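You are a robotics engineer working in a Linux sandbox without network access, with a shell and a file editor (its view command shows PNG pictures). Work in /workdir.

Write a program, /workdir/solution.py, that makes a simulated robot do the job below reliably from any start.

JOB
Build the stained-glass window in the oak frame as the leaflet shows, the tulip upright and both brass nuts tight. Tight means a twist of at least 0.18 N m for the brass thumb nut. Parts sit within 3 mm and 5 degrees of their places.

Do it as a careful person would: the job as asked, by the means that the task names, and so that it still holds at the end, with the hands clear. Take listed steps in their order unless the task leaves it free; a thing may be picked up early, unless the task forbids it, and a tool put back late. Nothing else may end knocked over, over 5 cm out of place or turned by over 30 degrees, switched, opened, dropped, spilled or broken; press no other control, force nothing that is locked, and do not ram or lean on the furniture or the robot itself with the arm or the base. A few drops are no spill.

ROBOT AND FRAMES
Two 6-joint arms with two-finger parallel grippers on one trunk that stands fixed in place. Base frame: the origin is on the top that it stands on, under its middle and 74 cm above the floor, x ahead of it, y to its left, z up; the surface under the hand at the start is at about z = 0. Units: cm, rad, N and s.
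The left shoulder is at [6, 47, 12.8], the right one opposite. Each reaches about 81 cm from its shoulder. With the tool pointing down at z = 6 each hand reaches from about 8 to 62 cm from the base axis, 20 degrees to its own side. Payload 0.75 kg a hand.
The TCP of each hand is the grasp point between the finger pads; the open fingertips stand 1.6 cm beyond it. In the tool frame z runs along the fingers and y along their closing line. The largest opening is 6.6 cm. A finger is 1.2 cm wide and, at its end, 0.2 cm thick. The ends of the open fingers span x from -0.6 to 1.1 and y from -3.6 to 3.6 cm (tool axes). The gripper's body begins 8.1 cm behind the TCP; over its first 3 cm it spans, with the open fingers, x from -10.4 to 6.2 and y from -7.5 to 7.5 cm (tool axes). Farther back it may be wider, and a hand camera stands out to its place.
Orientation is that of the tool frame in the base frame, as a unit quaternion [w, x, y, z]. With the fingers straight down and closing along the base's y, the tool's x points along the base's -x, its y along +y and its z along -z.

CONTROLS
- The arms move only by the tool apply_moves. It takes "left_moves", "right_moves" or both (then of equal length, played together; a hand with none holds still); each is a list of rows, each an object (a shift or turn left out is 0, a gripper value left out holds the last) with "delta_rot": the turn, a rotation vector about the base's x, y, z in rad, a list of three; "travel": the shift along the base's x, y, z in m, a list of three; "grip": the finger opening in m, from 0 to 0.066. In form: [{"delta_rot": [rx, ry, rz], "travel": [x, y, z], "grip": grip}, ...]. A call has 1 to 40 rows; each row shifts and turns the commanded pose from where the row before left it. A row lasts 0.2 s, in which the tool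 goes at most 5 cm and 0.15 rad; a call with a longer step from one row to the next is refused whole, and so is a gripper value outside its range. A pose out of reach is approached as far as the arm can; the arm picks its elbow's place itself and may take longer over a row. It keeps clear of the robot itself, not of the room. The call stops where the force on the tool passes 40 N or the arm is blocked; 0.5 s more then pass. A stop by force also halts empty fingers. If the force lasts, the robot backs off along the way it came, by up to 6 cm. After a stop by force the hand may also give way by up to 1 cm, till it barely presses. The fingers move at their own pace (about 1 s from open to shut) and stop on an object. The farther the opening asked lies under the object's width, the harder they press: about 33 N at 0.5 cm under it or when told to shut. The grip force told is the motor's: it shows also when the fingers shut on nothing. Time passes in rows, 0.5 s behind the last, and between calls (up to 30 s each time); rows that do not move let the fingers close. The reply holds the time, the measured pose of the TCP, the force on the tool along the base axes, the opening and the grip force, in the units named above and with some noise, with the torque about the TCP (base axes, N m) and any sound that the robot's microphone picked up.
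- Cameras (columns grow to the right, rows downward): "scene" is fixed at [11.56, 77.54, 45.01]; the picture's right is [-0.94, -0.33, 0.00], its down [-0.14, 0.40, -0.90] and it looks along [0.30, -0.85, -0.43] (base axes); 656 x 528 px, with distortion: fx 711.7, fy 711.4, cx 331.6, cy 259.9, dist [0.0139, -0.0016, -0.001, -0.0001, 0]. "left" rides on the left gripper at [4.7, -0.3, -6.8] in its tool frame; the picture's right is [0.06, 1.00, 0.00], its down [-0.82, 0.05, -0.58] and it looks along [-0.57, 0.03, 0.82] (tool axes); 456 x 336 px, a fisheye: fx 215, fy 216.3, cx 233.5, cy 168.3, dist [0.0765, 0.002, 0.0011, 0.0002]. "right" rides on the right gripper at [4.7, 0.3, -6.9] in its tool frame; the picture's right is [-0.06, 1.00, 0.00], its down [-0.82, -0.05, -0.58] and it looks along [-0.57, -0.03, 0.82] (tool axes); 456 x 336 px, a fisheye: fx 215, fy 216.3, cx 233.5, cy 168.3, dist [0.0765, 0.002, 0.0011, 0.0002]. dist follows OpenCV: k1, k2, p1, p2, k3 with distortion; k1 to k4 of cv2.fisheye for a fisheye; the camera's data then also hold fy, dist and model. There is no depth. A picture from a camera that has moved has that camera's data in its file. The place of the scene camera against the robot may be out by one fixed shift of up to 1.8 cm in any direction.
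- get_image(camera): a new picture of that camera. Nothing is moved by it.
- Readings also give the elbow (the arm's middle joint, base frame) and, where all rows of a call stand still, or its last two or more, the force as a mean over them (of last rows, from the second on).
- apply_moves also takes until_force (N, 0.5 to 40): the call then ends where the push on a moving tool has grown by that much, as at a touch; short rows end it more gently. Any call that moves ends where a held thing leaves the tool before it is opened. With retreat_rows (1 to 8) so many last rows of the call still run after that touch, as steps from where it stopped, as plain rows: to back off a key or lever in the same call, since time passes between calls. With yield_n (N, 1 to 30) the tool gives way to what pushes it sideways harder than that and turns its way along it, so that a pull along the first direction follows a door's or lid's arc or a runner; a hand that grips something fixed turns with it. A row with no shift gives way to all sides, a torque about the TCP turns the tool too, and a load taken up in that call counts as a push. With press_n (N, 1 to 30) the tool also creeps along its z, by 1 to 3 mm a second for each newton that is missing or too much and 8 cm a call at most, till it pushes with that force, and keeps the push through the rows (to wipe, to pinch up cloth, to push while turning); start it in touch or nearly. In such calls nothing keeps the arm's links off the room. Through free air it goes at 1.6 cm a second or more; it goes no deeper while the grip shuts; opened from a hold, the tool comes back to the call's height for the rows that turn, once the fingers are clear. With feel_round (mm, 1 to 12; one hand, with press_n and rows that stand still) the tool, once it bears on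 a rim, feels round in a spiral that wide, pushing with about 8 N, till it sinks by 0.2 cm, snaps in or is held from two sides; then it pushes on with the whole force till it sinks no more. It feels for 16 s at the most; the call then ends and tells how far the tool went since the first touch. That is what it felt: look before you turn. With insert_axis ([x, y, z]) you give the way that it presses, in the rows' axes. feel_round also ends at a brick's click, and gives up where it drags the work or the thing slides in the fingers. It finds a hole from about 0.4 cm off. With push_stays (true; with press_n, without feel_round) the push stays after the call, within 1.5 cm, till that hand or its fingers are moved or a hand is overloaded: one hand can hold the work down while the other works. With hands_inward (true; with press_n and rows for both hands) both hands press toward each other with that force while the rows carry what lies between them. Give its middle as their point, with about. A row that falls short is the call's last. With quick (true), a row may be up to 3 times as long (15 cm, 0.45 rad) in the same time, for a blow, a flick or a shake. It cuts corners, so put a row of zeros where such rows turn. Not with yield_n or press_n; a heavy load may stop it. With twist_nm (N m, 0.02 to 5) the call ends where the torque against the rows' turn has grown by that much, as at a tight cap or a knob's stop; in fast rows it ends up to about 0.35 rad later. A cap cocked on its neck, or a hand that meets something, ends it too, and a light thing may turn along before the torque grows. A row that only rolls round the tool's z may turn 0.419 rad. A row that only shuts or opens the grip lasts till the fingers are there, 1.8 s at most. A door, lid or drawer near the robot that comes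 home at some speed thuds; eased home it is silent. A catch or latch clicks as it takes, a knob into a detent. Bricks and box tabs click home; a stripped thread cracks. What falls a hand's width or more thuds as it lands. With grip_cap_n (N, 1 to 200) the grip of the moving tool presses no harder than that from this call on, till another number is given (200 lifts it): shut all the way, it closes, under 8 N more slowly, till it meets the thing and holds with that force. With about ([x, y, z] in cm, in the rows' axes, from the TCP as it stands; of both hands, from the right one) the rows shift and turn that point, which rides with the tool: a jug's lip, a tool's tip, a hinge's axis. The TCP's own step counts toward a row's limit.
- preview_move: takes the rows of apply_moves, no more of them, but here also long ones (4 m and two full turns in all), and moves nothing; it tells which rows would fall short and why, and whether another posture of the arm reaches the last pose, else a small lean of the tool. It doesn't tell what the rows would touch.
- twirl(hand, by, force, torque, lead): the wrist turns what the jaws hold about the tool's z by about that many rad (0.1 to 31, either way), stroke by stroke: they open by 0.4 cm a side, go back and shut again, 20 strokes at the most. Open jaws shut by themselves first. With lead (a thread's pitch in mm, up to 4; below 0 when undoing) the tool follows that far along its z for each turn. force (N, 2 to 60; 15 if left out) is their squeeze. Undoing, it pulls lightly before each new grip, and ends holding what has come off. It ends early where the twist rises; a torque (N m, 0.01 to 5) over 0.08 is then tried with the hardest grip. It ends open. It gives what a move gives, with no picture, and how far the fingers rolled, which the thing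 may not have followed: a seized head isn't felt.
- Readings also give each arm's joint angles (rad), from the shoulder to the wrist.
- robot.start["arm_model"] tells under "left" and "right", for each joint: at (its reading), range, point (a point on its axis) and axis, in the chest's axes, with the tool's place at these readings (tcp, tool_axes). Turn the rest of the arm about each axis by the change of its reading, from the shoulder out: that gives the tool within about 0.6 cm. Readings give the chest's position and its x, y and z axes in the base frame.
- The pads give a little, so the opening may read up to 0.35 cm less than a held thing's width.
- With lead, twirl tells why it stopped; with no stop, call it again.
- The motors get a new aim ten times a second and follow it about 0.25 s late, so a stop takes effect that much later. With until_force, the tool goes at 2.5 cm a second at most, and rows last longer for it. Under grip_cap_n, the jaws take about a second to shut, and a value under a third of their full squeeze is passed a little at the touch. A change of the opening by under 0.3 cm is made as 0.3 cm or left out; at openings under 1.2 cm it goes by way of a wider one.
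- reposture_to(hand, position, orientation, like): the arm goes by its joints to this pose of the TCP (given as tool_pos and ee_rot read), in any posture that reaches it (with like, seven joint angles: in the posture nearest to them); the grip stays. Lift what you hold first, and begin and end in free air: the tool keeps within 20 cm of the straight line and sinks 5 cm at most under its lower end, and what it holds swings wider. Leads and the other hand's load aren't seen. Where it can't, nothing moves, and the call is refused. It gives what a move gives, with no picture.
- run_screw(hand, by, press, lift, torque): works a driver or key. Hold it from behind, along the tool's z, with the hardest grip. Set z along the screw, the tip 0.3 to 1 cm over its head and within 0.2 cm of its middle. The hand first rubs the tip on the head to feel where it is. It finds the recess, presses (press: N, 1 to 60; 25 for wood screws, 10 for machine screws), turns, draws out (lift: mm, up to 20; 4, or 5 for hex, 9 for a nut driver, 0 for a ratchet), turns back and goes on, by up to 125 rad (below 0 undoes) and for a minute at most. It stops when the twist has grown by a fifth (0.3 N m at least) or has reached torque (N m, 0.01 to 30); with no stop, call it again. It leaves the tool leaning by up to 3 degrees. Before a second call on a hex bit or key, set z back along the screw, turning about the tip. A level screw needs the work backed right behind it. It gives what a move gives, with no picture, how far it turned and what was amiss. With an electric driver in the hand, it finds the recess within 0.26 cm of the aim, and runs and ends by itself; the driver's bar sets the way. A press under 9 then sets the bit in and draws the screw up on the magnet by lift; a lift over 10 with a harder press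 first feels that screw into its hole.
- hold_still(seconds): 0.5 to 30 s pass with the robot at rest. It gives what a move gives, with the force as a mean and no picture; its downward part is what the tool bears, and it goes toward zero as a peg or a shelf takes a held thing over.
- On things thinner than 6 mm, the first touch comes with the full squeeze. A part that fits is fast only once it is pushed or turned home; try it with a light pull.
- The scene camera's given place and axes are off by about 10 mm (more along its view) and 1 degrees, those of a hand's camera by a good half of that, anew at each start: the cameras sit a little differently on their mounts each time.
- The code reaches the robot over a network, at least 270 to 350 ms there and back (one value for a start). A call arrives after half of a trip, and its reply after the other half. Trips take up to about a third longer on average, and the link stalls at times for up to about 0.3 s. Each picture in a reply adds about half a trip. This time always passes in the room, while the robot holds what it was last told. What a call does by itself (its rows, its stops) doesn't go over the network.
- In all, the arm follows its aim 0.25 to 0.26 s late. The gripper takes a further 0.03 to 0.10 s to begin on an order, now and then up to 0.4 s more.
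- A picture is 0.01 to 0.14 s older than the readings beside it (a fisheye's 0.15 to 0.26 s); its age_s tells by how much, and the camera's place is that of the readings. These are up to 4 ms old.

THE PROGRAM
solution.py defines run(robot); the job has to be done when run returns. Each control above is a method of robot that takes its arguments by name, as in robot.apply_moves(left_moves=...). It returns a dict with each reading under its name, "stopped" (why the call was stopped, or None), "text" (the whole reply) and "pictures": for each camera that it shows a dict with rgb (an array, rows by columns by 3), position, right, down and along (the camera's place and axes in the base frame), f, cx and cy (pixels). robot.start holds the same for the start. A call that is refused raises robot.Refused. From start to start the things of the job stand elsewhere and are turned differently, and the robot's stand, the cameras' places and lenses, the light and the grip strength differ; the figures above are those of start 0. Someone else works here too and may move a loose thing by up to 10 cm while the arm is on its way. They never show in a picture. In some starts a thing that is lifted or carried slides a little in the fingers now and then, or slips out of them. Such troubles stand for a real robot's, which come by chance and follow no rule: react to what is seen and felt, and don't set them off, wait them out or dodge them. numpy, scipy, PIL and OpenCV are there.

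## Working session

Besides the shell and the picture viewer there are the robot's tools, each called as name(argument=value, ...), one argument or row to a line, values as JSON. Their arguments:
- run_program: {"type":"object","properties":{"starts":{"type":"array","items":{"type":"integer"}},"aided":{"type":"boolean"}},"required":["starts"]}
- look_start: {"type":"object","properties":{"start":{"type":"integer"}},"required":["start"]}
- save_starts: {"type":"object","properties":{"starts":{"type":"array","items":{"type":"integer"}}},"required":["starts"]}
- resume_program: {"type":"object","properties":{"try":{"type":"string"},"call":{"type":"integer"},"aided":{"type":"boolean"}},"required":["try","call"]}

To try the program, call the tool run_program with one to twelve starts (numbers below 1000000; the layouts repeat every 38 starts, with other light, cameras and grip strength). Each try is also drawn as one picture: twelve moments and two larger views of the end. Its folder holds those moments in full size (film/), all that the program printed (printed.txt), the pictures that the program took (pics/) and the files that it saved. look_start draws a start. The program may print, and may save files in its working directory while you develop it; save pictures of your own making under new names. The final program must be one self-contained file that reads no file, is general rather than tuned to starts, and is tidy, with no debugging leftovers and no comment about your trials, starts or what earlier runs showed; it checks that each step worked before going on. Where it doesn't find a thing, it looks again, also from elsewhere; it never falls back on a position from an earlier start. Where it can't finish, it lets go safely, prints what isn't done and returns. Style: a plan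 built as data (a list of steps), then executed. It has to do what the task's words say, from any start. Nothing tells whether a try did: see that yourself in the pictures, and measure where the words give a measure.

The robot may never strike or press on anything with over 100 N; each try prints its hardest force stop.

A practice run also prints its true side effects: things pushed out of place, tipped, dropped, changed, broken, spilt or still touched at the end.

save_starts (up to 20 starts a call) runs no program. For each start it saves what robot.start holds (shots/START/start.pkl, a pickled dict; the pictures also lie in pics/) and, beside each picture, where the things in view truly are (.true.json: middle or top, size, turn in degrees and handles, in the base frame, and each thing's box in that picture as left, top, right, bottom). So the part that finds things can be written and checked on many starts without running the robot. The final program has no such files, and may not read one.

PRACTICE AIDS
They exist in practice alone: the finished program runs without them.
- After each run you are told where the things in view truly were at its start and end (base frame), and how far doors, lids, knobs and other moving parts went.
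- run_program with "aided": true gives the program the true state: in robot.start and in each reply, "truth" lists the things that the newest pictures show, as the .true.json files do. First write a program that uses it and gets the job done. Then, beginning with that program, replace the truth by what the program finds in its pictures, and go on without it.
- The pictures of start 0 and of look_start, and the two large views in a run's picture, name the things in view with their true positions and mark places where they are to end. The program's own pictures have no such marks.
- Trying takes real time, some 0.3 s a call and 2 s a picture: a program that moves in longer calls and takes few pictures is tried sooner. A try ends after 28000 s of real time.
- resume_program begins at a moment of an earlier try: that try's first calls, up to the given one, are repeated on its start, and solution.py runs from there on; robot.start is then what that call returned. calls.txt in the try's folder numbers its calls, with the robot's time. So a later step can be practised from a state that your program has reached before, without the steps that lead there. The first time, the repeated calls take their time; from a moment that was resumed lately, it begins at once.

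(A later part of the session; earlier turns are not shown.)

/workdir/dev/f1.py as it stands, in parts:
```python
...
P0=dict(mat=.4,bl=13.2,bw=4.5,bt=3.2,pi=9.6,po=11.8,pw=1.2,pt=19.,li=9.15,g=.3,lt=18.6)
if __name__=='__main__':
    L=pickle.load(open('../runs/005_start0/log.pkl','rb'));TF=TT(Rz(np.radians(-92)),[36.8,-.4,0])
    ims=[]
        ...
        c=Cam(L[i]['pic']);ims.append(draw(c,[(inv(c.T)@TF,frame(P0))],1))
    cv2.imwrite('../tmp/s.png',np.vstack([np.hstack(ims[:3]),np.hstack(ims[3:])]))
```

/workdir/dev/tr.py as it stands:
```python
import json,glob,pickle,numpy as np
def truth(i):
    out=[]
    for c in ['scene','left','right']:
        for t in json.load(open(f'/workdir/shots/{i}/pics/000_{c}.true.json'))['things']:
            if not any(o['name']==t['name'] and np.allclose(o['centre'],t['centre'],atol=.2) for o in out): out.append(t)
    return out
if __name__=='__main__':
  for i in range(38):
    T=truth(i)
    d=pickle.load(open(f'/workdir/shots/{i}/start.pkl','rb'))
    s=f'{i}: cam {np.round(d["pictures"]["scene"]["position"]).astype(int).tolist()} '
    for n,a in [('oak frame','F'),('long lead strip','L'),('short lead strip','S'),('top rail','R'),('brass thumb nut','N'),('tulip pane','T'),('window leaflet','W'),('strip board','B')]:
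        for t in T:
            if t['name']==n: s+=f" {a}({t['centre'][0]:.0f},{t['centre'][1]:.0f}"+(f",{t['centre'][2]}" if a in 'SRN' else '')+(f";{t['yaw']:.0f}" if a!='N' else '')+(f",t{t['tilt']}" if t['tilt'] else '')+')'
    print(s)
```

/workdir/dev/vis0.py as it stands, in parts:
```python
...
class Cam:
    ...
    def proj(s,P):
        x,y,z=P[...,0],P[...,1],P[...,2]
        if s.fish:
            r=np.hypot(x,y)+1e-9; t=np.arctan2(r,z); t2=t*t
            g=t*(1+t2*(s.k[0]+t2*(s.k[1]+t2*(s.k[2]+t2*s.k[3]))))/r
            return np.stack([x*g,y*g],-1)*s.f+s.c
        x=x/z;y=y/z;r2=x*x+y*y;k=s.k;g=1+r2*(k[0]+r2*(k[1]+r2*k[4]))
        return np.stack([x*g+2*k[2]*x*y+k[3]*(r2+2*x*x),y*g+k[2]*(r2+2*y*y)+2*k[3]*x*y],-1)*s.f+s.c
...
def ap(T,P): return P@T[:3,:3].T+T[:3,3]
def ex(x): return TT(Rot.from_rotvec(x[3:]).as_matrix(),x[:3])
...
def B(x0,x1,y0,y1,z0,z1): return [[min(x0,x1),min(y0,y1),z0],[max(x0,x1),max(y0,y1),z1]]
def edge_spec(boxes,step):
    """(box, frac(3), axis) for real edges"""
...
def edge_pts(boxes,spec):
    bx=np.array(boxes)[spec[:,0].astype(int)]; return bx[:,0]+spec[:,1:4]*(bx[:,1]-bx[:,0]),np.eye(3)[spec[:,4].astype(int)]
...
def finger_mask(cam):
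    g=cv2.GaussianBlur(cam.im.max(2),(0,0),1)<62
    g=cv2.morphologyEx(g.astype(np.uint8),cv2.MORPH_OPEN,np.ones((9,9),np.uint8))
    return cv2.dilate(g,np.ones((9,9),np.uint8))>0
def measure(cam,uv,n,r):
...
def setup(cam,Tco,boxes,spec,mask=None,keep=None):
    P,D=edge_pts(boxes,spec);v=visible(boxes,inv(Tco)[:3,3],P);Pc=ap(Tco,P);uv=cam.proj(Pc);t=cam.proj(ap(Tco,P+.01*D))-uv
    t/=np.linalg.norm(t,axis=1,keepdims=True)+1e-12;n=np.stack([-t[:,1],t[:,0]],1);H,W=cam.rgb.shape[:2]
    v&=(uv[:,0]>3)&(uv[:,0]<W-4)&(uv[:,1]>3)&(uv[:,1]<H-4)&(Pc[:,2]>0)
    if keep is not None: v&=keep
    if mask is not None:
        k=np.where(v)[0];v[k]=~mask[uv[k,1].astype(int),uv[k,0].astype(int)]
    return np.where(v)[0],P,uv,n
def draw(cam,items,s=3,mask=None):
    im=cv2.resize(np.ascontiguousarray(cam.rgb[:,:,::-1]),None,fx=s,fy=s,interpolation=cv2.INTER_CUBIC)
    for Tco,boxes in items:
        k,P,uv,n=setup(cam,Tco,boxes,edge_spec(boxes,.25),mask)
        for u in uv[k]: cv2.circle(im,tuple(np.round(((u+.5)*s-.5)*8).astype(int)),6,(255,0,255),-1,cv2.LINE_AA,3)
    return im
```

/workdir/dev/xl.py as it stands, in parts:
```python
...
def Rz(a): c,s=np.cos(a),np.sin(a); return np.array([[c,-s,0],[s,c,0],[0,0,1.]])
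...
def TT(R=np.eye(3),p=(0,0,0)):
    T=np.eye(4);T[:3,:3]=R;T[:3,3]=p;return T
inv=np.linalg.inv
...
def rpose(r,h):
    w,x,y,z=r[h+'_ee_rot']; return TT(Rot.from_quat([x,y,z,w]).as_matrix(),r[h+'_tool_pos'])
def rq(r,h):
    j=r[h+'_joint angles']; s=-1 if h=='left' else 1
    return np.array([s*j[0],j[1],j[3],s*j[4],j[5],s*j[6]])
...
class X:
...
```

View /workdir/tmp/z.png

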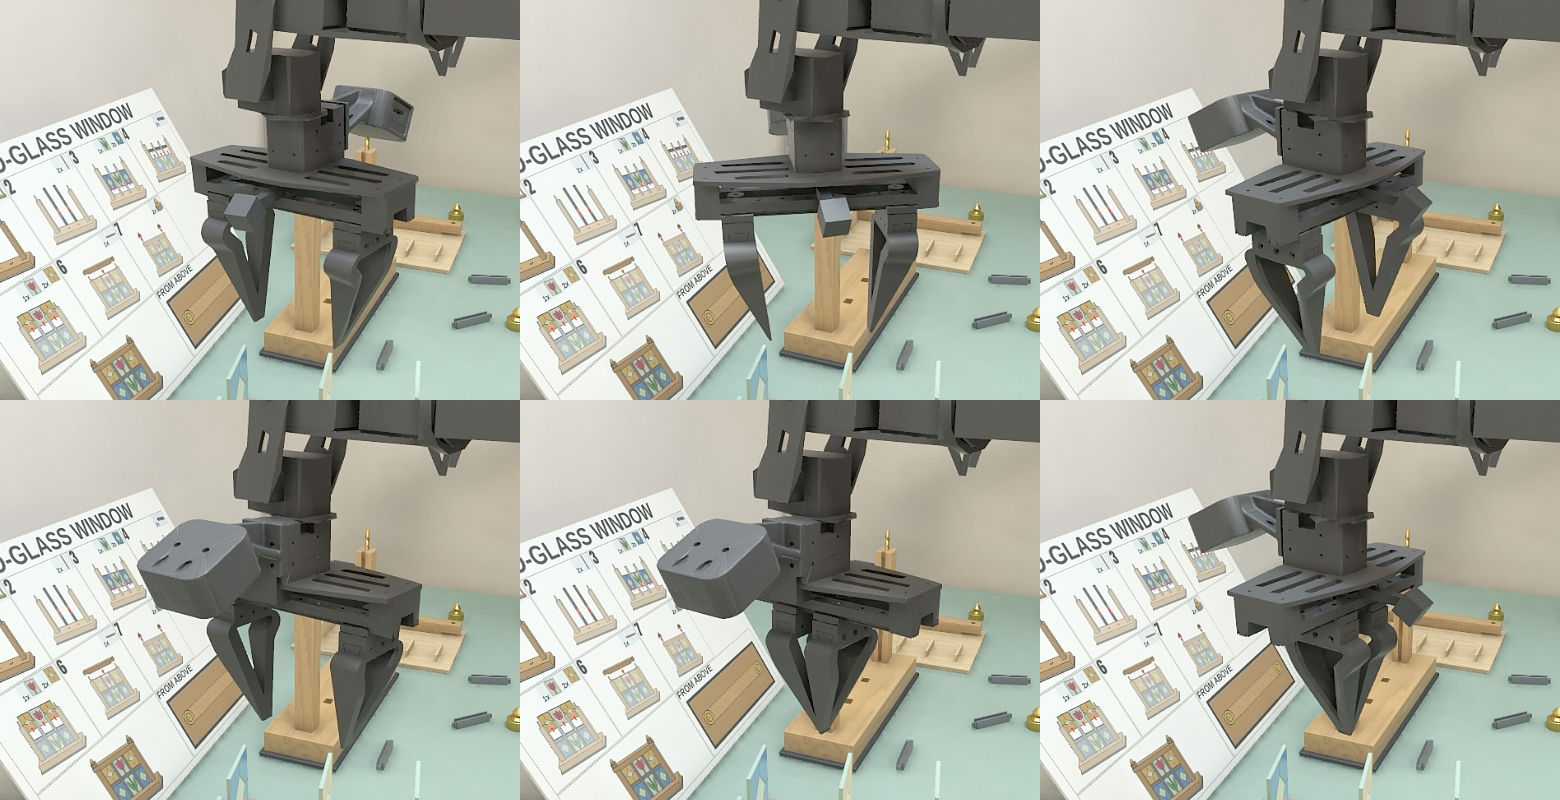

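View /workdir/tmp/s.png

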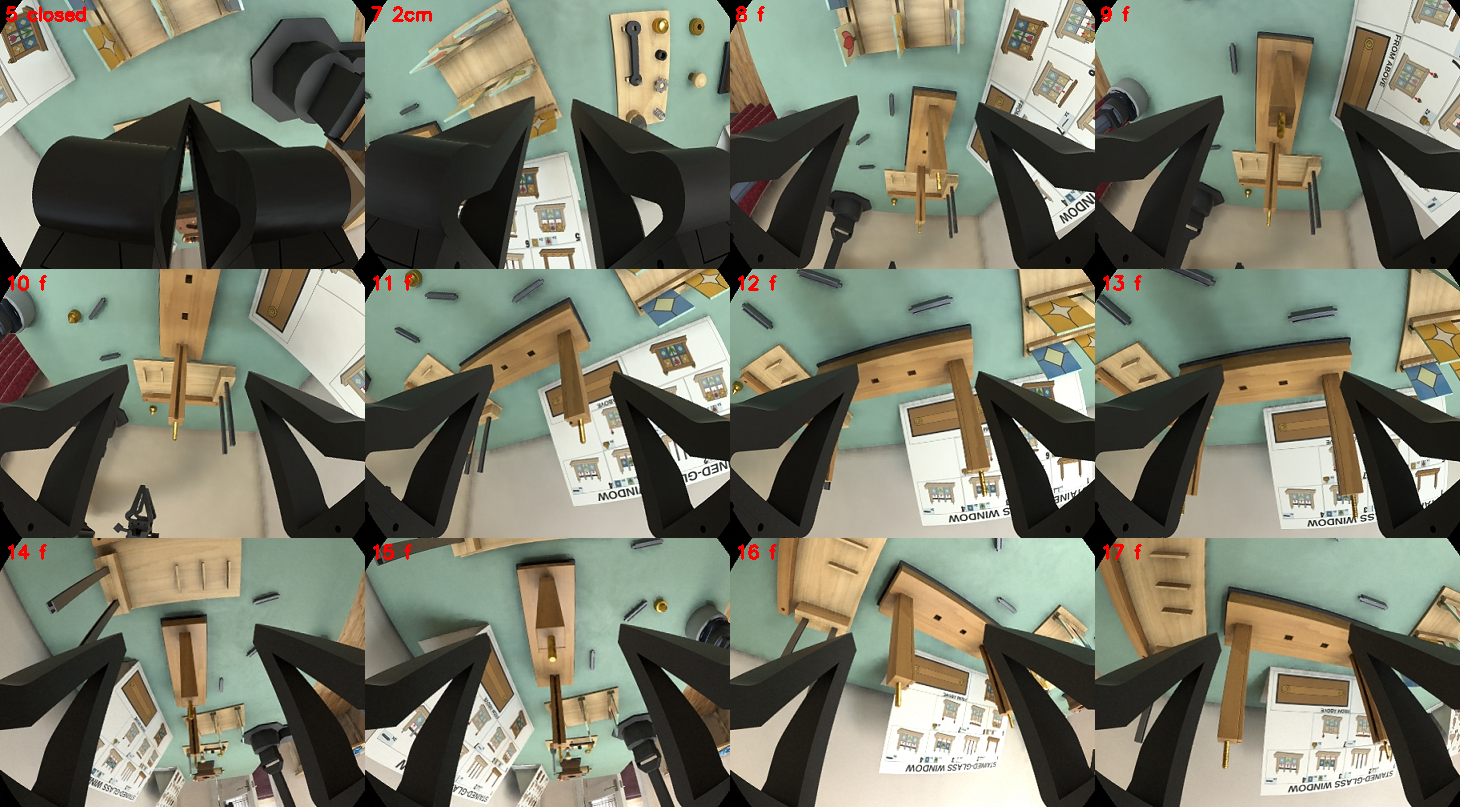

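```bash
cd /workdir/dev; cat >> vis0.py <<'E'
def resp(cam,sig,mask):
    im=cv2.GaussianBlur(np.sqrt(cam.im)*16,(0,0),.8);gx=cv2.Sobel(im,cv2.CV_32F,1,0,scale=1/8);gy=cv2.Sobel(im,cv2.CV_32F,0,1,scale=1/8)
    out=[]
    for k in range(8):
        a=k*np.pi/8;g=np.linalg.norm(gx*np.cos(a)+gy*np.sin(a),axis=2);o=np.linalg.norm(-gx*np.sin(a)+gy*np.cos(a),axis=2)
        r=np.clip((g-1.5*o)/8,0,1).astype(np.float32);r[mask]=.15
        out.append(cv2.GaussianBlur(r,(0,0),sig))
    return np.array(out)
def coarse(cam,Tco,boxes,spec,S,mask,rng):
    H,W=mask.shape;best=[]
    mu=np.zeros(6);C=S.copy();T0=Tco
    k,P,uv,n=setup(cam,Tco,boxes,spec)
    k=k[rng.permutation(len(k))[:300]];ori=np.round(np.arctan2(n[k,1],n[k,0])/(np.pi/8)).astype(int)%8
    Pc=ap(Tco,P[k]);J=np.stack([(cam.proj(ap(ex(np.eye(6)[j]*1e-4),Pc))-uv[k])/1e-4 for j in range(6)],-1)
    Si=inv(S)
    for sig in(4,3,2.5,2,1.5,1,1,.7):
        R=resp(cam,sig,mask);X=rng.multivariate_normal(mu,C,3000);U=np.round(uv[k][None]+np.einsum('nij,mj->mni',J,X)).astype(int)
        sc=R[ori[None],np.clip(U[...,1],0,H-1),np.clip(U[...,0],0,W-1)].sum(1)-.5*np.einsum('mi,ij,mj->m',X,Si,X)*.3
        e=X[np.argsort(-sc)[:40]];mu=e.mean(0);C=np.cov(e.T)*1.5+S*.003
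    return ex(mu)@T0
E
cat > f2.py <<'E'
from vis0 import *
from scipy.optimize import least_squares
def frame(p):
    b=[B(-13.5,13.5,-4.8,4.8,0,p['mat'])]
    z=p['mat'];t=p['bt']
    b+=[B(-p['bl'],p['bl'],p['hv'],p['bw'],z,t),B(-p['bl'],p['bl'],-p['hv'],-p['bw'],z,t),B(-p['hi'],p['hi'],-p['hv'],p['hv'],z,t)]
    for s in(-1,1):
        b+=[B(s*p['ho'],s*p['bl'],-p['hv'],p['hv'],z,t)]
        b+=[B(s*p['pi'],s*p['po'],-p['pw'],p['pw'],p['bt'],p['pt'])]
        for u in(-1,1): b+=[B(s*p['li'],s*p['pi'],u*p['g'],u*p['pw'],p['bt'],p['lt'])]
    return b
P0=dict(mat=.4,bl=13.2,bw=4.5,bt=3.2,pi=9.6,po=11.8,pw=1.2,pt=19.,li=9.15,g=.3,lt=18.6,hi=2.55,ho=3.95,hv=.55)
if __name__=='__main__':
    A=pickle.load(open('../runs/005_start0/log.pkl','rb'));Bb=pickle.load(open('../runs/006_start0/log.pkl','rb'));TF=TT(Rz(np.radians(-92)),[36.8,-.4,0])
    E=[A[i] for i in(0,1,2,17,18)]+[Bb[i] for i in range(8,19)]
    cams=[Cam(e['pic']) for e in E];masks=[finger_mask(c) for c in cams];spec=edge_spec(frame(P0),.3);rng=np.random.default_rng(0)
    S=np.diag(np.r_[[.6]*3,[.05,.03,.02]]**2)
    Ts=[coarse(c,inv(c.T)@TF,frame(P0),spec,S,m,rng) for c,m in zip(cams,masks)]
    keys=list(P0);p=np.array([P0[k] for k in keys])
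    for it,r in enumerate([4,4,3,3,2,2,1.5,1.5,1.5]):
        bx=frame(dict(zip(keys,p)));M=[]
        for c,T,m in zip(cams,Ts,masks):
            k,P,uv,n=setup(c,T,bx,spec,m);d,g=measure(c,uv[k],n[k],r);ok=g>6
            M.append((k[ok],(uv[k]+d[:,None]*n[k])[ok],n[k][ok],np.clip(g[ok]/30,0,1)))
        def f(x):
            P,_=edge_pts(frame(dict(zip(keys,x[:len(keys)]))),spec)
            return np.concatenate([((c.proj(ap(ex(x[len(keys)+6*i:len(keys)+6*i+6])@T,P[k]))-u)*n).sum(1)*w for i,(c,T,(k,u,n,w)) in enumerate(zip(cams,Ts,M))]+[(x[:len(keys)]-p)*3])
        s=least_squares(f,np.r_[p,np.zeros(6*len(Ts))],loss='cauchy',f_scale=r/5,max_nfev=8,x_scale='jac')
        p=s.x[:len(keys)];Ts=[ex(s.x[len(keys)+6*i:len(keys)+6*i+6])@T for i,T in enumerate(Ts)]
        print(r,np.median(abs(s.fun)).round(3),dict(zip(keys,p.round(2).tolist())))
    ims=[draw(c,[(T,frame(dict(zip(keys,p))))],1,m) for c,T,m in zip(cams,Ts,masks)]
    cv2.imwrite('../tmp/s.png',np.vstack([np.hstack(ims[i:i+4]) for i in range(0,16,4)]))
    pickle.dump((E,Ts,dict(zip(keys,p))),open('../tmp/f2.pkl','wb'))
    for e,c,T in zip(E,cams,Ts):
        Tt=TF@inv(T);h=e['cam'];tool=rpose(e['read'],h);tt=Tt@inv(c.T)@tool
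        print(h,'tcp err',(tt[:3,3]-tool[:3,3]).round(2),'rot',np.degrees(Rot.from_matrix(Tt[:3,:3]@c.T[:3,:3].T).as_rotvec()).round(1),'q',rq(e['read'],h).round(2))
E
time python3 f2.py
```

```text
4 0.337 {'mat': -0.05, 'bl': 13.52, 'bw': 4.53, 'bt': 3.47, 'pi': 9.82, 'po': 11.91, 'pw': 1.18, 'pt': 19.79, 'li': 9.45, 'g': 0.26, 'lt': 19.54, 'hi': 2.66, 'ho': 4.04, 'hv': 0.52}
4 0.233 {'mat': 0.0, 'bl': 13.52, 'bw': 4.47, 'bt': 3.46, 'pi': 9.85, 'po': 11.83, 'pw': 1.15, 'pt': 19.89, 'li': 9.42, 'g': 0.26, 'lt': 19.87, 'hi': 2.66, 'ho': 4.01, 'hv': 0.51}
3 0.243 {'mat': -0.06, 'bl': 13.74, 'bw': 4.55, 'bt': 3.68, 'pi': 10.07, 'po': 12.05, 'pw': 1.16, 'pt': 20.47, 'li': 9.59, 'g': 0.27, 'lt': 20.48, 'hi': 2.71, 'ho': 4.07, 'hv': 0.52}
3 0.2 {'mat': -0.0, 'bl': 13.63, 'bw': 4.49, 'bt': 3.58, 'pi': 9.98, 'po': 11.94, 'pw': 1.14, 'pt': 20.26, 'li': 9.5, 'g': 0.27, 'lt': 20.27, 'hi': 2.68, 'ho': 4.04, 'hv': 0.51}
2 0.202 {'mat': -0.02, 'bl': 13.72, 'bw': 4.52, 'bt': 3.66, 'pi': 10.06, 'po': 12.02, 'pw': 1.15, 'pt': 20.45, 'li': 9.57, 'g': 0.27, 'lt': 20.46, 'hi': 2.7, 'ho': 4.06, 'hv': 0.52}
2 0.198 {'mat': -0.02, 'bl': 13.76, 'bw': 4.53, 'bt': 3.7, 'pi': 10.09, 'po': 12.06, 'pw': 1.15, 'pt': 20.55, 'li': 9.6, 'g': 0.27, 'lt': 20.56, 'hi': 2.71, 'ho': 4.08, 'hv': 0.52}
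1.5 0.184 {'mat': -0.01, 'bl': 13.72, 'bw': 4.52, 'bt': 3.66, 'pi': 10.06, 'po': 12.02, 'pw': 1.15, 'pt': 20.48, 'li': 9.57, 'g': 0.27, 'lt': 20.48, 'hi': 2.71, 'ho': 4.07, 'hv': 0.52}
1.5 0.184 {'mat': -0.01, 'bl': 13.72, 'bw': 4.52, 'bt': 3.66, 'pi': 10.06, 'po': 12.02, 'pw': 1.15, 'pt': 20.47, 'li': 9.57, 'g': 0.27, 'lt': 20.47, 'hi': 2.71, 'ho': 4.07, 'hv': 0.52}
1.5 0.184 {'mat': -0.01, 'bl': 13.72, 'bw': 4.52, 'bt': 3.66, 'pi': 10.05, 'po': 12.02, 'pw': 1.15, 'pt': 20.46, 'li': 9.57, 'g': 0.27, 'lt': 20.47, 'hi': 2.71, 'ho': 4.07, 'hv': 0.52}
right tcp err [ 0.9  -0.18  1.4 ] rot [-0.1 -0.3 -2.5] q [0.87 0.32 1.09 0.   1.58 0.08]
right tcp err [ 1.19 -0.77  1.26] rot [-0.5 -1.  -2.9] q [0.82 0.61 0.61 0.   1.93 0.81]
right tcp err [0.36 0.48 1.27] rot [-0.9 -0.  -2.5] q [ 0.87  0.53  0.77  0.13  1.75 -0.67]
right tcp err [ 0.5  -0.06  1.36] rot [ 1.5 -0.4 -1.3] q [ 1.3   0.28  1.64 -0.55  1.05  1.35]
right tcp err [0.74 0.11 0.95] rot [ 1.  -1.1 -1.5] q [ 1.19  0.44  1.53 -0.55  0.95  1.28]
left tcp err [-0.07  1.73  1.02] rot [ 1.2 -0.4  0.8] q [-0.61 -0.08  1.53 -0.15  1.6   0.94]
left tcp err [0.19 1.13 1.64] rot [ 2.  -0.4  0.8] q [-0.77  0.28  1.14 -0.14  1.62  0.79]
left tcp err [0.14 0.63 1.63] rot [ 2.3 -0.3  0.8] q [-0.83  0.39  0.99 -0.3   1.45  0.73]
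left tcp err [-0.05  1.03  1.6 ] rot [ 2.3 -1.2  1.1] q [-1.11 -0.03  1.63  0.18  1.25 -0.52]
left tcp err [-0.15  0.8   1.52] rot [ 1.9 -1.3  0.9] q [-1.28  0.15  1.58  0.3   1.22 -1.  ]
left tcp err [-0.3   0.88  1.57] rot [ 1.3 -1.3  0.4] q [-1.34  0.22  1.61  0.38  1.15 -1.2 ]
right tcp err [ 0.25 -0.75  1.47] rot [-1.   0.3 -2.4] q [ 0.57  0.01  1.42  0.16  1.65 -0.98]
right tcp err [ 0.3  -0.    1.39] rot [-0.9  0.1 -2.4] q [ 0.78  0.26  1.16  0.14  1.62 -0.78]
right tcp err [ 0.43 -0.44  1.53] rot [ 0.4 -0.8 -2. ] q [ 1.07 -0.09  1.68 -0.14  1.25  0.48]
right tcp err [ 0.46 -0.23  1.42] rot [ 0.9 -0.6 -1.8] q [ 1.25  0.09  1.66 -0.28  1.19  0.98]
right tcp err [0.24 0.16 0.71] rot [-0.7 -0.6  2.4] q [ 0.86  0.42  1.18  0.02  1.58 -0.71]
real	1m2.515s
user	1m13.759s
sys	0m0.972s
```

View /workdir/tmp/s.png

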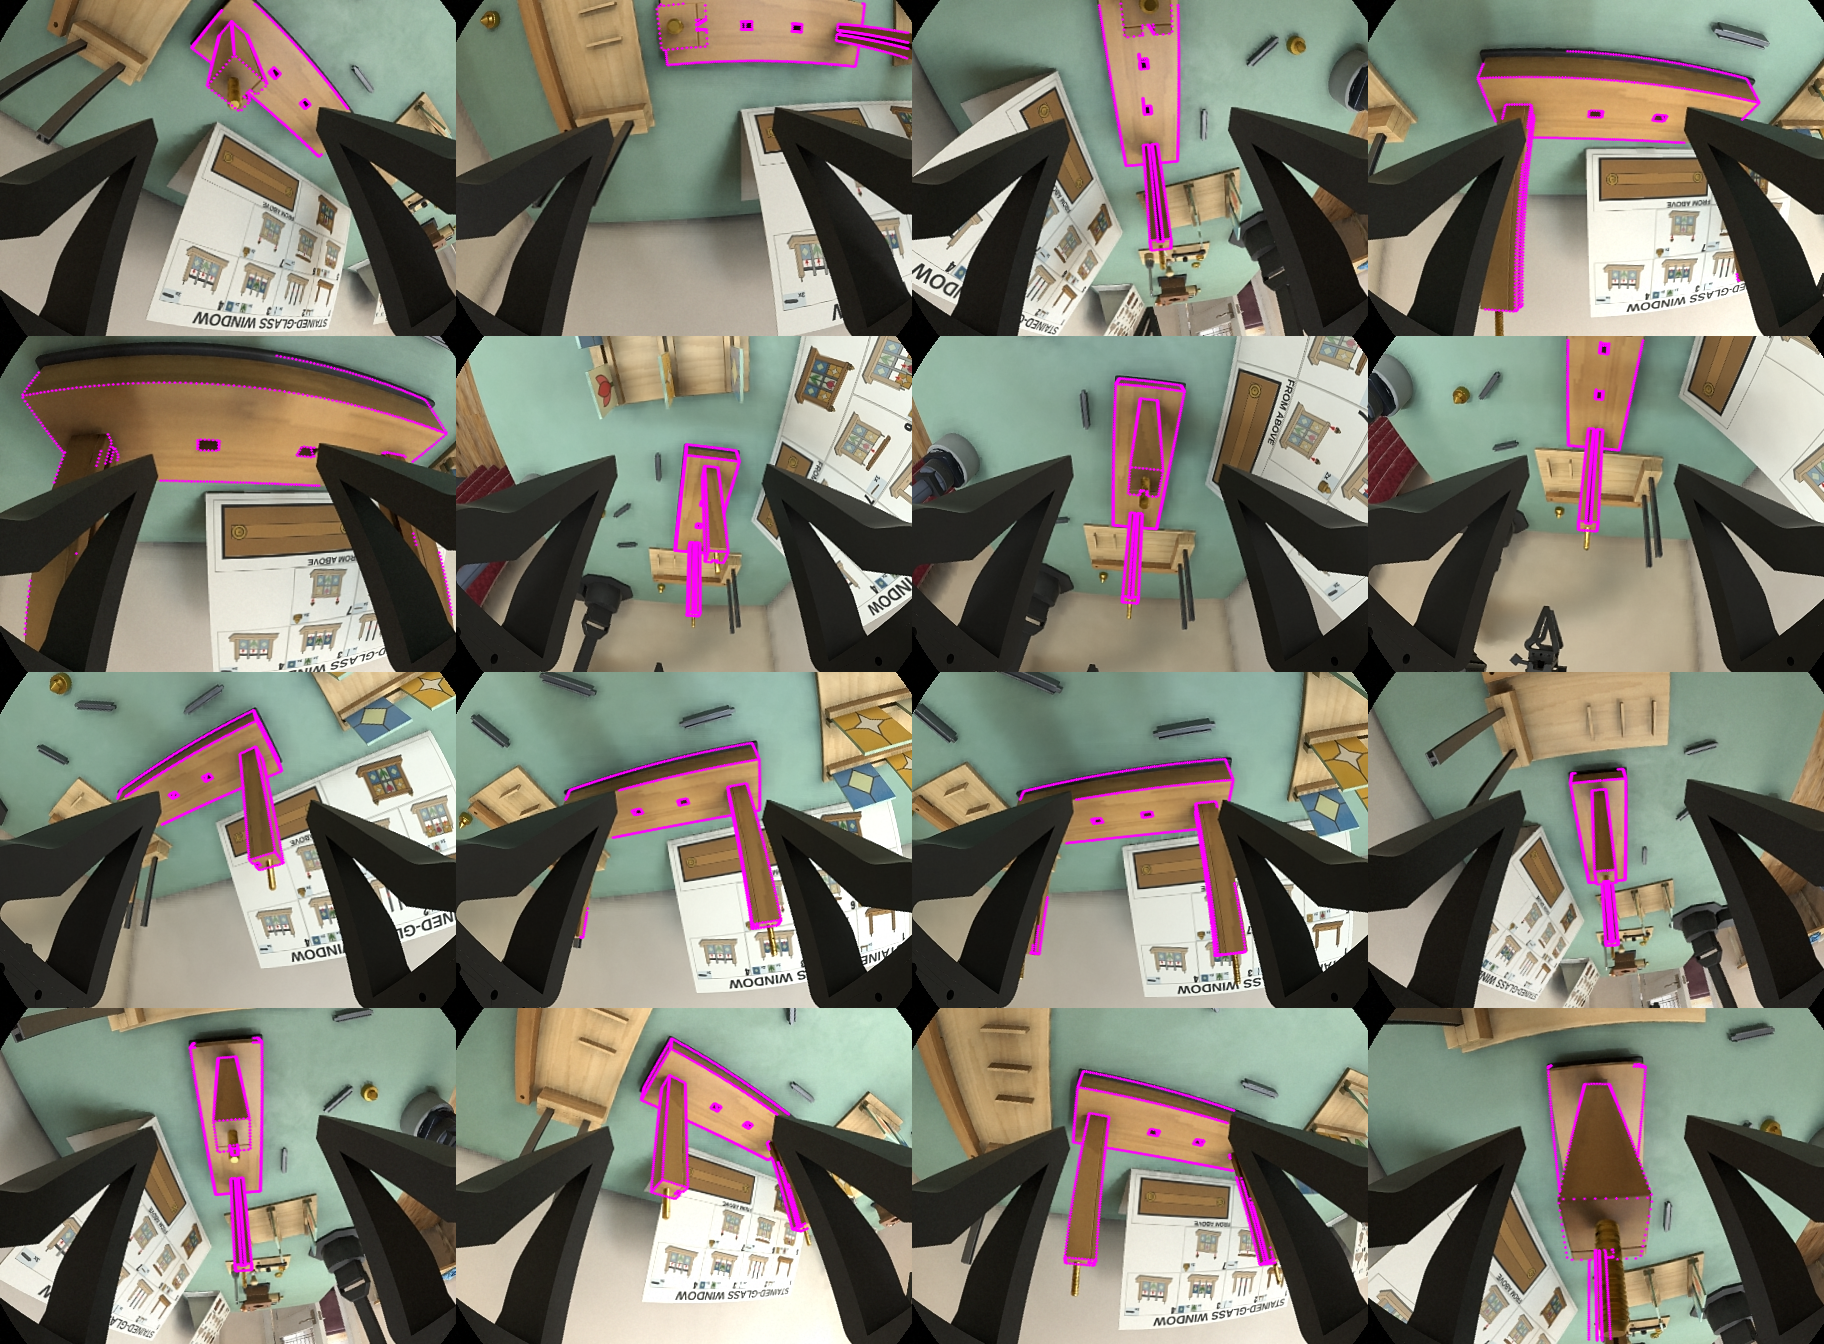

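```bash
cd /workdir/dev; python3 - <<'E'
import re
s=open('vis0.py').read()
s=s.replace("""    return cv2.dilate(g,np.ones((9,9),np.uint8))>0""","""    g[:105,60:-60]=0
    return cv2.dilate(g,np.ones((9,9),np.uint8))>0""")
open('vis0.py','w').write(s)
s=open('f2.py').read()
s=s.replace("P0=dict(mat=.4,bl=13.2,bw=4.5,bt=3.2,pi=9.6,po=11.8,pw=1.2,pt=19.,li=9.15,g=.3,lt=18.6,hi=2.55,ho=3.95,hv=.55)","P0=dict(mat=.5,bl=13.,bw=4.3,bt=3.5,pi=9.55,po=11.5,pw=1.1,pt=19.3,li=9.1,g=.3,lt=18.7,hi=2.55,ho=3.85,hv=.5,ml=13.5,mw=4.8,mb=0.)")
s=s.replace("B(-13.5,13.5,-4.8,4.8,0,p['mat'])","B(-p['ml'],p['ml'],-p['mw'],p['mw'],p['mb'],p['mat'])")
s=s.replace("[(x[:len(keys)]-p)*3]","[(x[:len(keys)]-p)*3]").replace("def f(x):\n","def f(x):\n            x=x.copy();x[1]=13.;x[3]=3.5\n").replace("p=s.x[:len(keys)];","p=s.x[:len(keys)];p[1]=13.;p[3]=3.5;")
s=s.replace("[4,4,3,3,2,2,1.5,1.5,1.5]","[2,2,1.5,1.5,1.5]").replace("range(8,19)","range(8,18)").replace("ims=[draw(c,[(T,frame(dict(zip(keys,p))))],1,m) for c,T,m in zip(cams,Ts,masks)]","ims=[draw(c,[(T,frame(dict(zip(keys,p))))],4,m) for c,T,m in zip(cams,Ts,masks)]")
s=s.replace("cv2.imwrite('../tmp/s.png',np.vstack([np.hstack(ims[i:i+4]) for i in range(0,16,4)]))","cv2.imwrite('../tmp/s.png',np.vstack([np.hstack([ims[0][:500,700:1300],ims[1][:500,750:1350],ims[3][150:650,400:1000]]),np.hstack([ims[10][700:1200,1000:1600],ims[13][400:900,650:1250],ims[12][250:750,650:1250]])]))")
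open('f2.py','w').write(s)
E
time python3 f2.py
```

```text
2 0.264 {'mat': 0.4, 'bl': 13.0, 'bw': 4.3, 'bt': 3.5, 'pi': 9.58, 'po': 11.48, 'pw': 1.09, 'pt': 19.37, 'li': 9.1, 'g': 0.26, 'lt': 18.74, 'hi': 2.57, 'ho': 3.87, 'hv': 0.5, 'ml': 13.51, 'mw': 4.77, 'mb': 0.22}
2 0.217 {'mat': 0.37, 'bl': 13.0, 'bw': 4.31, 'bt': 3.5, 'pi': 9.6, 'po': 11.48, 'pw': 1.09, 'pt': 19.38, 'li': 9.1, 'g': 0.26, 'lt': 18.76, 'hi': 2.57, 'ho': 3.87, 'hv': 0.49, 'ml': 13.5, 'mw': 4.76, 'mb': 0.37}
1.5 0.163 {'mat': 0.34, 'bl': 13.0, 'bw': 4.3, 'bt': 3.5, 'pi': 9.59, 'po': 11.41, 'pw': 1.09, 'pt': 19.42, 'li': 9.07, 'g': 0.26, 'lt': 18.82, 'hi': 2.57, 'ho': 3.86, 'hv': 0.49, 'ml': 13.49, 'mw': 4.75, 'mb': 0.36}
1.5 0.162 {'mat': 0.32, 'bl': 13.0, 'bw': 4.3, 'bt': 3.5, 'pi': 9.55, 'po': 11.41, 'pw': 1.09, 'pt': 19.42, 'li': 9.08, 'g': 0.26, 'lt': 18.87, 'hi': 2.57, 'ho': 3.86, 'hv': 0.49, 'ml': 13.48, 'mw': 4.73, 'mb': 0.34}
1.5 0.161 {'mat': 0.3, 'bl': 13.0, 'bw': 4.3, 'bt': 3.5, 'pi': 9.55, 'po': 11.4, 'pw': 1.09, 'pt': 19.44, 'li': 9.08, 'g': 0.26, 'lt': 18.94, 'hi': 2.57, 'ho': 3.86, 'hv': 0.49, 'ml': 13.48, 'mw': 4.72, 'mb': 0.31}
right tcp err [ 1.05  0.56 -0.46] rot [-0.1 -0.7 -2.4] q [0.87 0.32 1.09 0.   1.58 0.08]
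right tcp err [ 1.21 -0.23 -0.29] rot [-0.6 -1.  -2.8] q [0.82 0.61 0.61 0.   1.93 0.81]
right tcp err [ 0.36  1.05 -0.28] rot [-0.9 -0.  -2.5] q [ 0.87  0.53  0.77  0.13  1.75 -0.67]
right tcp err [1.34 0.23 0.43] rot [ 1.4 -0.8 -1.4] q [ 1.3   0.28  1.64 -0.55  1.05  1.35]
right tcp err [1.28 0.24 0.36] rot [ 1.2 -0.9 -1.3] q [ 1.19  0.44  1.53 -0.55  0.95  1.28]
left tcp err [ 0.14 -0.    0.03] rot [ 2.3 -0.2  0.8] q [-0.61 -0.08  1.53 -0.15  1.6   0.94]
left tcp err [ 0.19 -0.02  0.14] rot [ 2.4 -0.4  0.8] q [-0.77  0.28  1.14 -0.14  1.62  0.79]
left tcp err [ 0.14 -0.04  0.09] rot [ 2.5 -0.3  0.8] q [-0.83  0.39  0.99 -0.3   1.45  0.73]
left tcp err [0.76 0.22 0.16] rot [ 2.2 -1.   1. ] q [-1.11 -0.03  1.63  0.18  1.25 -0.52]
left tcp err [0.84 0.33 0.24] rot [ 1.8 -1.5  0.9] q [-1.28  0.15  1.58  0.3   1.22 -1.  ]
left tcp err [0.79 0.42 0.46] rot [ 1.5 -1.5  0.6] q [-1.34  0.22  1.61  0.38  1.15 -1.2 ]
right tcp err [ 0.31  0.65 -0.22] rot [-0.9  0.3 -2.4] q [ 0.57  0.01  1.42  0.16  1.65 -0.98]
right tcp err [ 0.34  0.94 -0.25] rot [-0.9  0.1 -2.4] q [ 0.78  0.26  1.16  0.14  1.62 -0.78]
right tcp err [1.24 0.43 0.04] rot [ 0.5 -0.5 -2.1] q [ 1.07 -0.09  1.68 -0.14  1.25  0.48]
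right tcp err [1.39 0.32 0.22] rot [ 0.8 -0.6 -1.9] q [ 1.25  0.09  1.66 -0.28  1.19  0.98]
real	0m35.769s
user	0m37.226s
sys	0m1.000s
```

View /workdir/tmp/s.png

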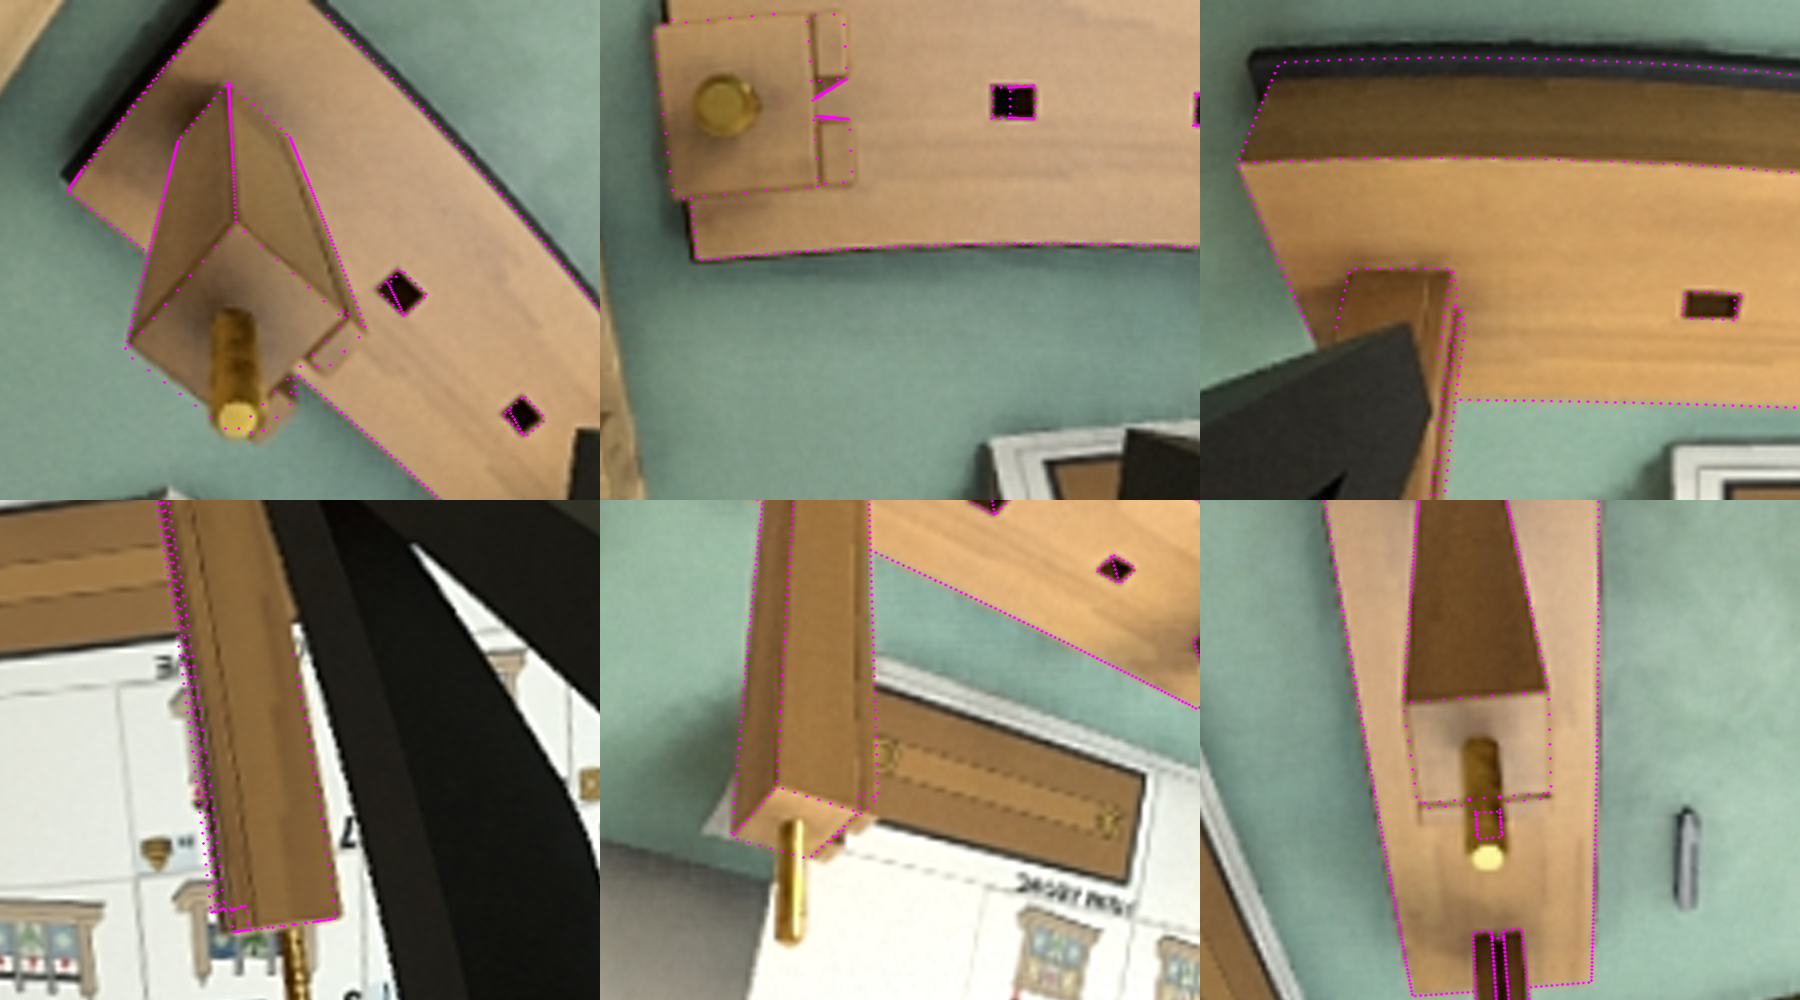

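```bash
cd /workdir; python3 - <<'E'
import pickle,cv2,numpy as np
ims=[]
for i in range(0,36):
    d=pickle.load(open(f'shots/{i}/start.pkl','rb'))
    ims.append(d['pictures']['right' if i%3 else 'left']['rgb'][:200,70:390,::-1])
cv2.imwrite('tmp/s.png',np.vstack([np.hstack(ims[i:i+6]) for i in range(0,36,6)]))
E
```

```text
(no output)
```

View /workdir/tmp/s.png

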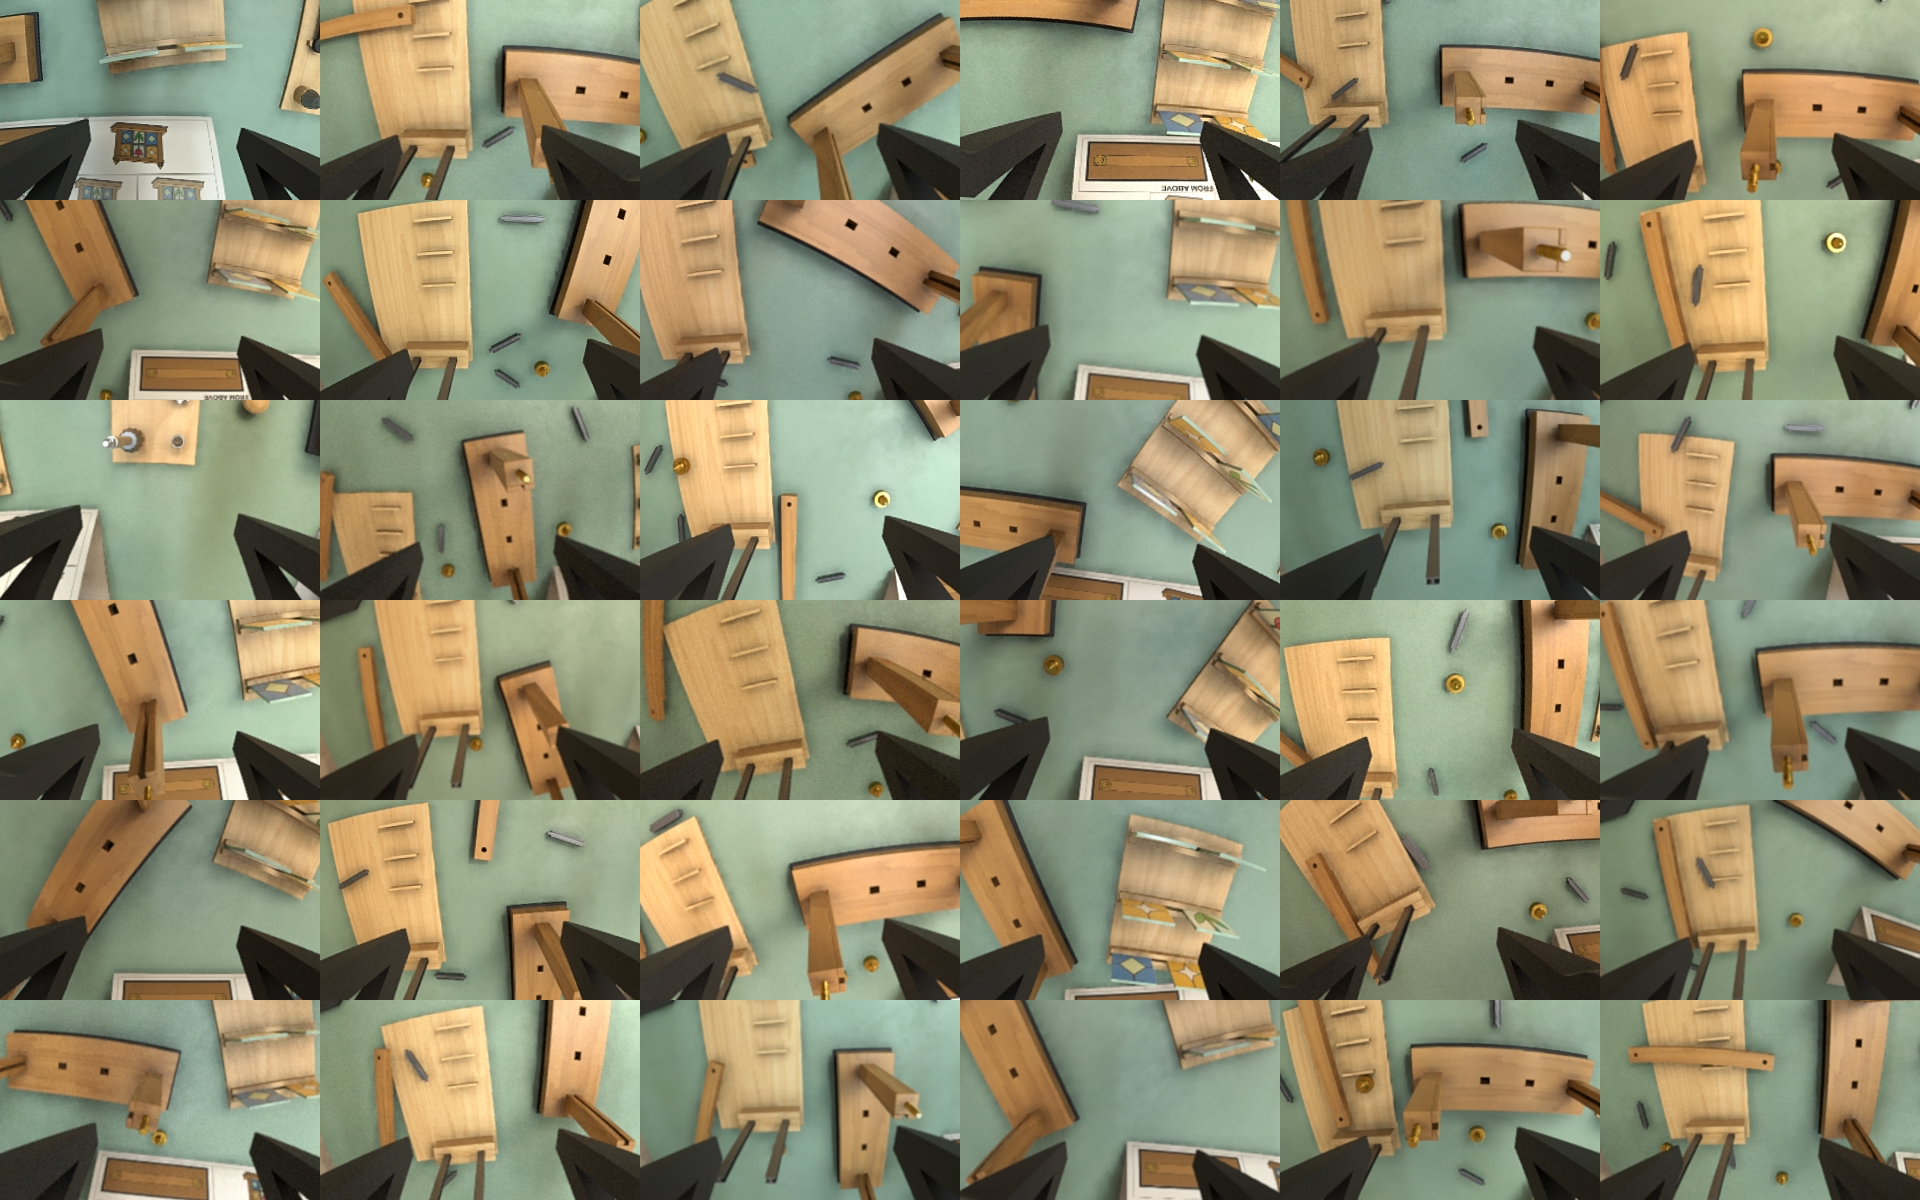

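```bash
cd /workdir/dev; cat > lay.py <<'E'
from vis0 import *
from tr import truth
def rect(c,yaw,l,w):
    R=Rz(np.radians(yaw))[:2,:2];return np.array(c[:2])+np.array([[l,w],[-l,w],[-l,-w],[l,-w]])/2@R.T
def layout(i):
    T=truth(i);g=lambda n:[t for t in T if n in t['name']]
    out=dict(frame=g('oak')[0],short=g('short'),rail=g('rail')[0],nuts=g('nut'),long=g('long'),panes=[t for t in g('pane') if t['name']!='pane rack'],leaflet=(g('leaflet') or [None])[0])
    l=out['long'];y=l[0]['yaw'];R=Rz(np.radians(y+90))[:2,:2]
    out['board']=(np.mean([t['centre'][:2] for t in l],0)+R@[-10.3,-2.15],y)
    t=g('tulip')[0];R=Rz(np.radians(t['yaw']+79))[:2,:2];out['rack']=(np.array(t['centre'][:2])+R@[7.6,5.8],t['yaw'])
    return out
if __name__=='__main__':
  ims=[];S=3.3
  px=lambda p:np.round(np.stack([(50-np.asarray(p)[...,1])*S,(70-np.asarray(p)[...,0])*S],-1)).astype(np.int32)
  for i in range(38):
    L=layout(i);im=np.full((250,380,3),255,np.uint8)
    def P(r,c): cv2.fillPoly(im,[px(r)],c)
    P(rect(*L['board'],15,25),(170,215,235));P(rect(*L['rack'],17,20),(170,215,235))
    f=L['frame'];P(rect(f['centre'],f['yaw'],27,9.6),(40,110,190))
    for t in L['short']+L['long']: P(rect(t['centre'],t['yaw'],*t['size'][:2]),(60,60,60))
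    for t in L['panes']: P(rect(t['centre'],t['yaw'],*t['size'][:2]),{'b':(255,0,0),'a':(0,160,255),'l':(0,160,0),'t':(0,0,255)}[t['name'][0]])
    t=L['rail'];P(rect(t['centre'],t['yaw'],23.6,2.4),(0,70,140))
    for t in L['nuts']: cv2.circle(im,tuple(px(t['centre'][:2])),4,(0,190,220),-1)
    t=L['leaflet']
    if t: P(rect(t['centre'],t['yaw'],*t['size'][:2]),(200,200,200))
    for s in(47,-47): cv2.circle(im,tuple(px([6,s])),int(52.5*S),(0,0,255),1);cv2.circle(im,tuple(px([6,s])),int(10*S),(0,0,0),1)
    cv2.circle(im,tuple(px([0,0])),15,(0,0,0),1);cv2.putText(im,str(i),(3,15),0,.6,(0,0,0),2);im[-1]=0;im[:,-1]=0;ims.append(im)
  ims+=[ims[0]*0]*2
  cv2.imwrite('../tmp/s.png',np.vstack([np.hstack(ims[i:i+5]) for i in range(0,40,5)]))
E
python3 lay.py
```

```text
(no output)
```

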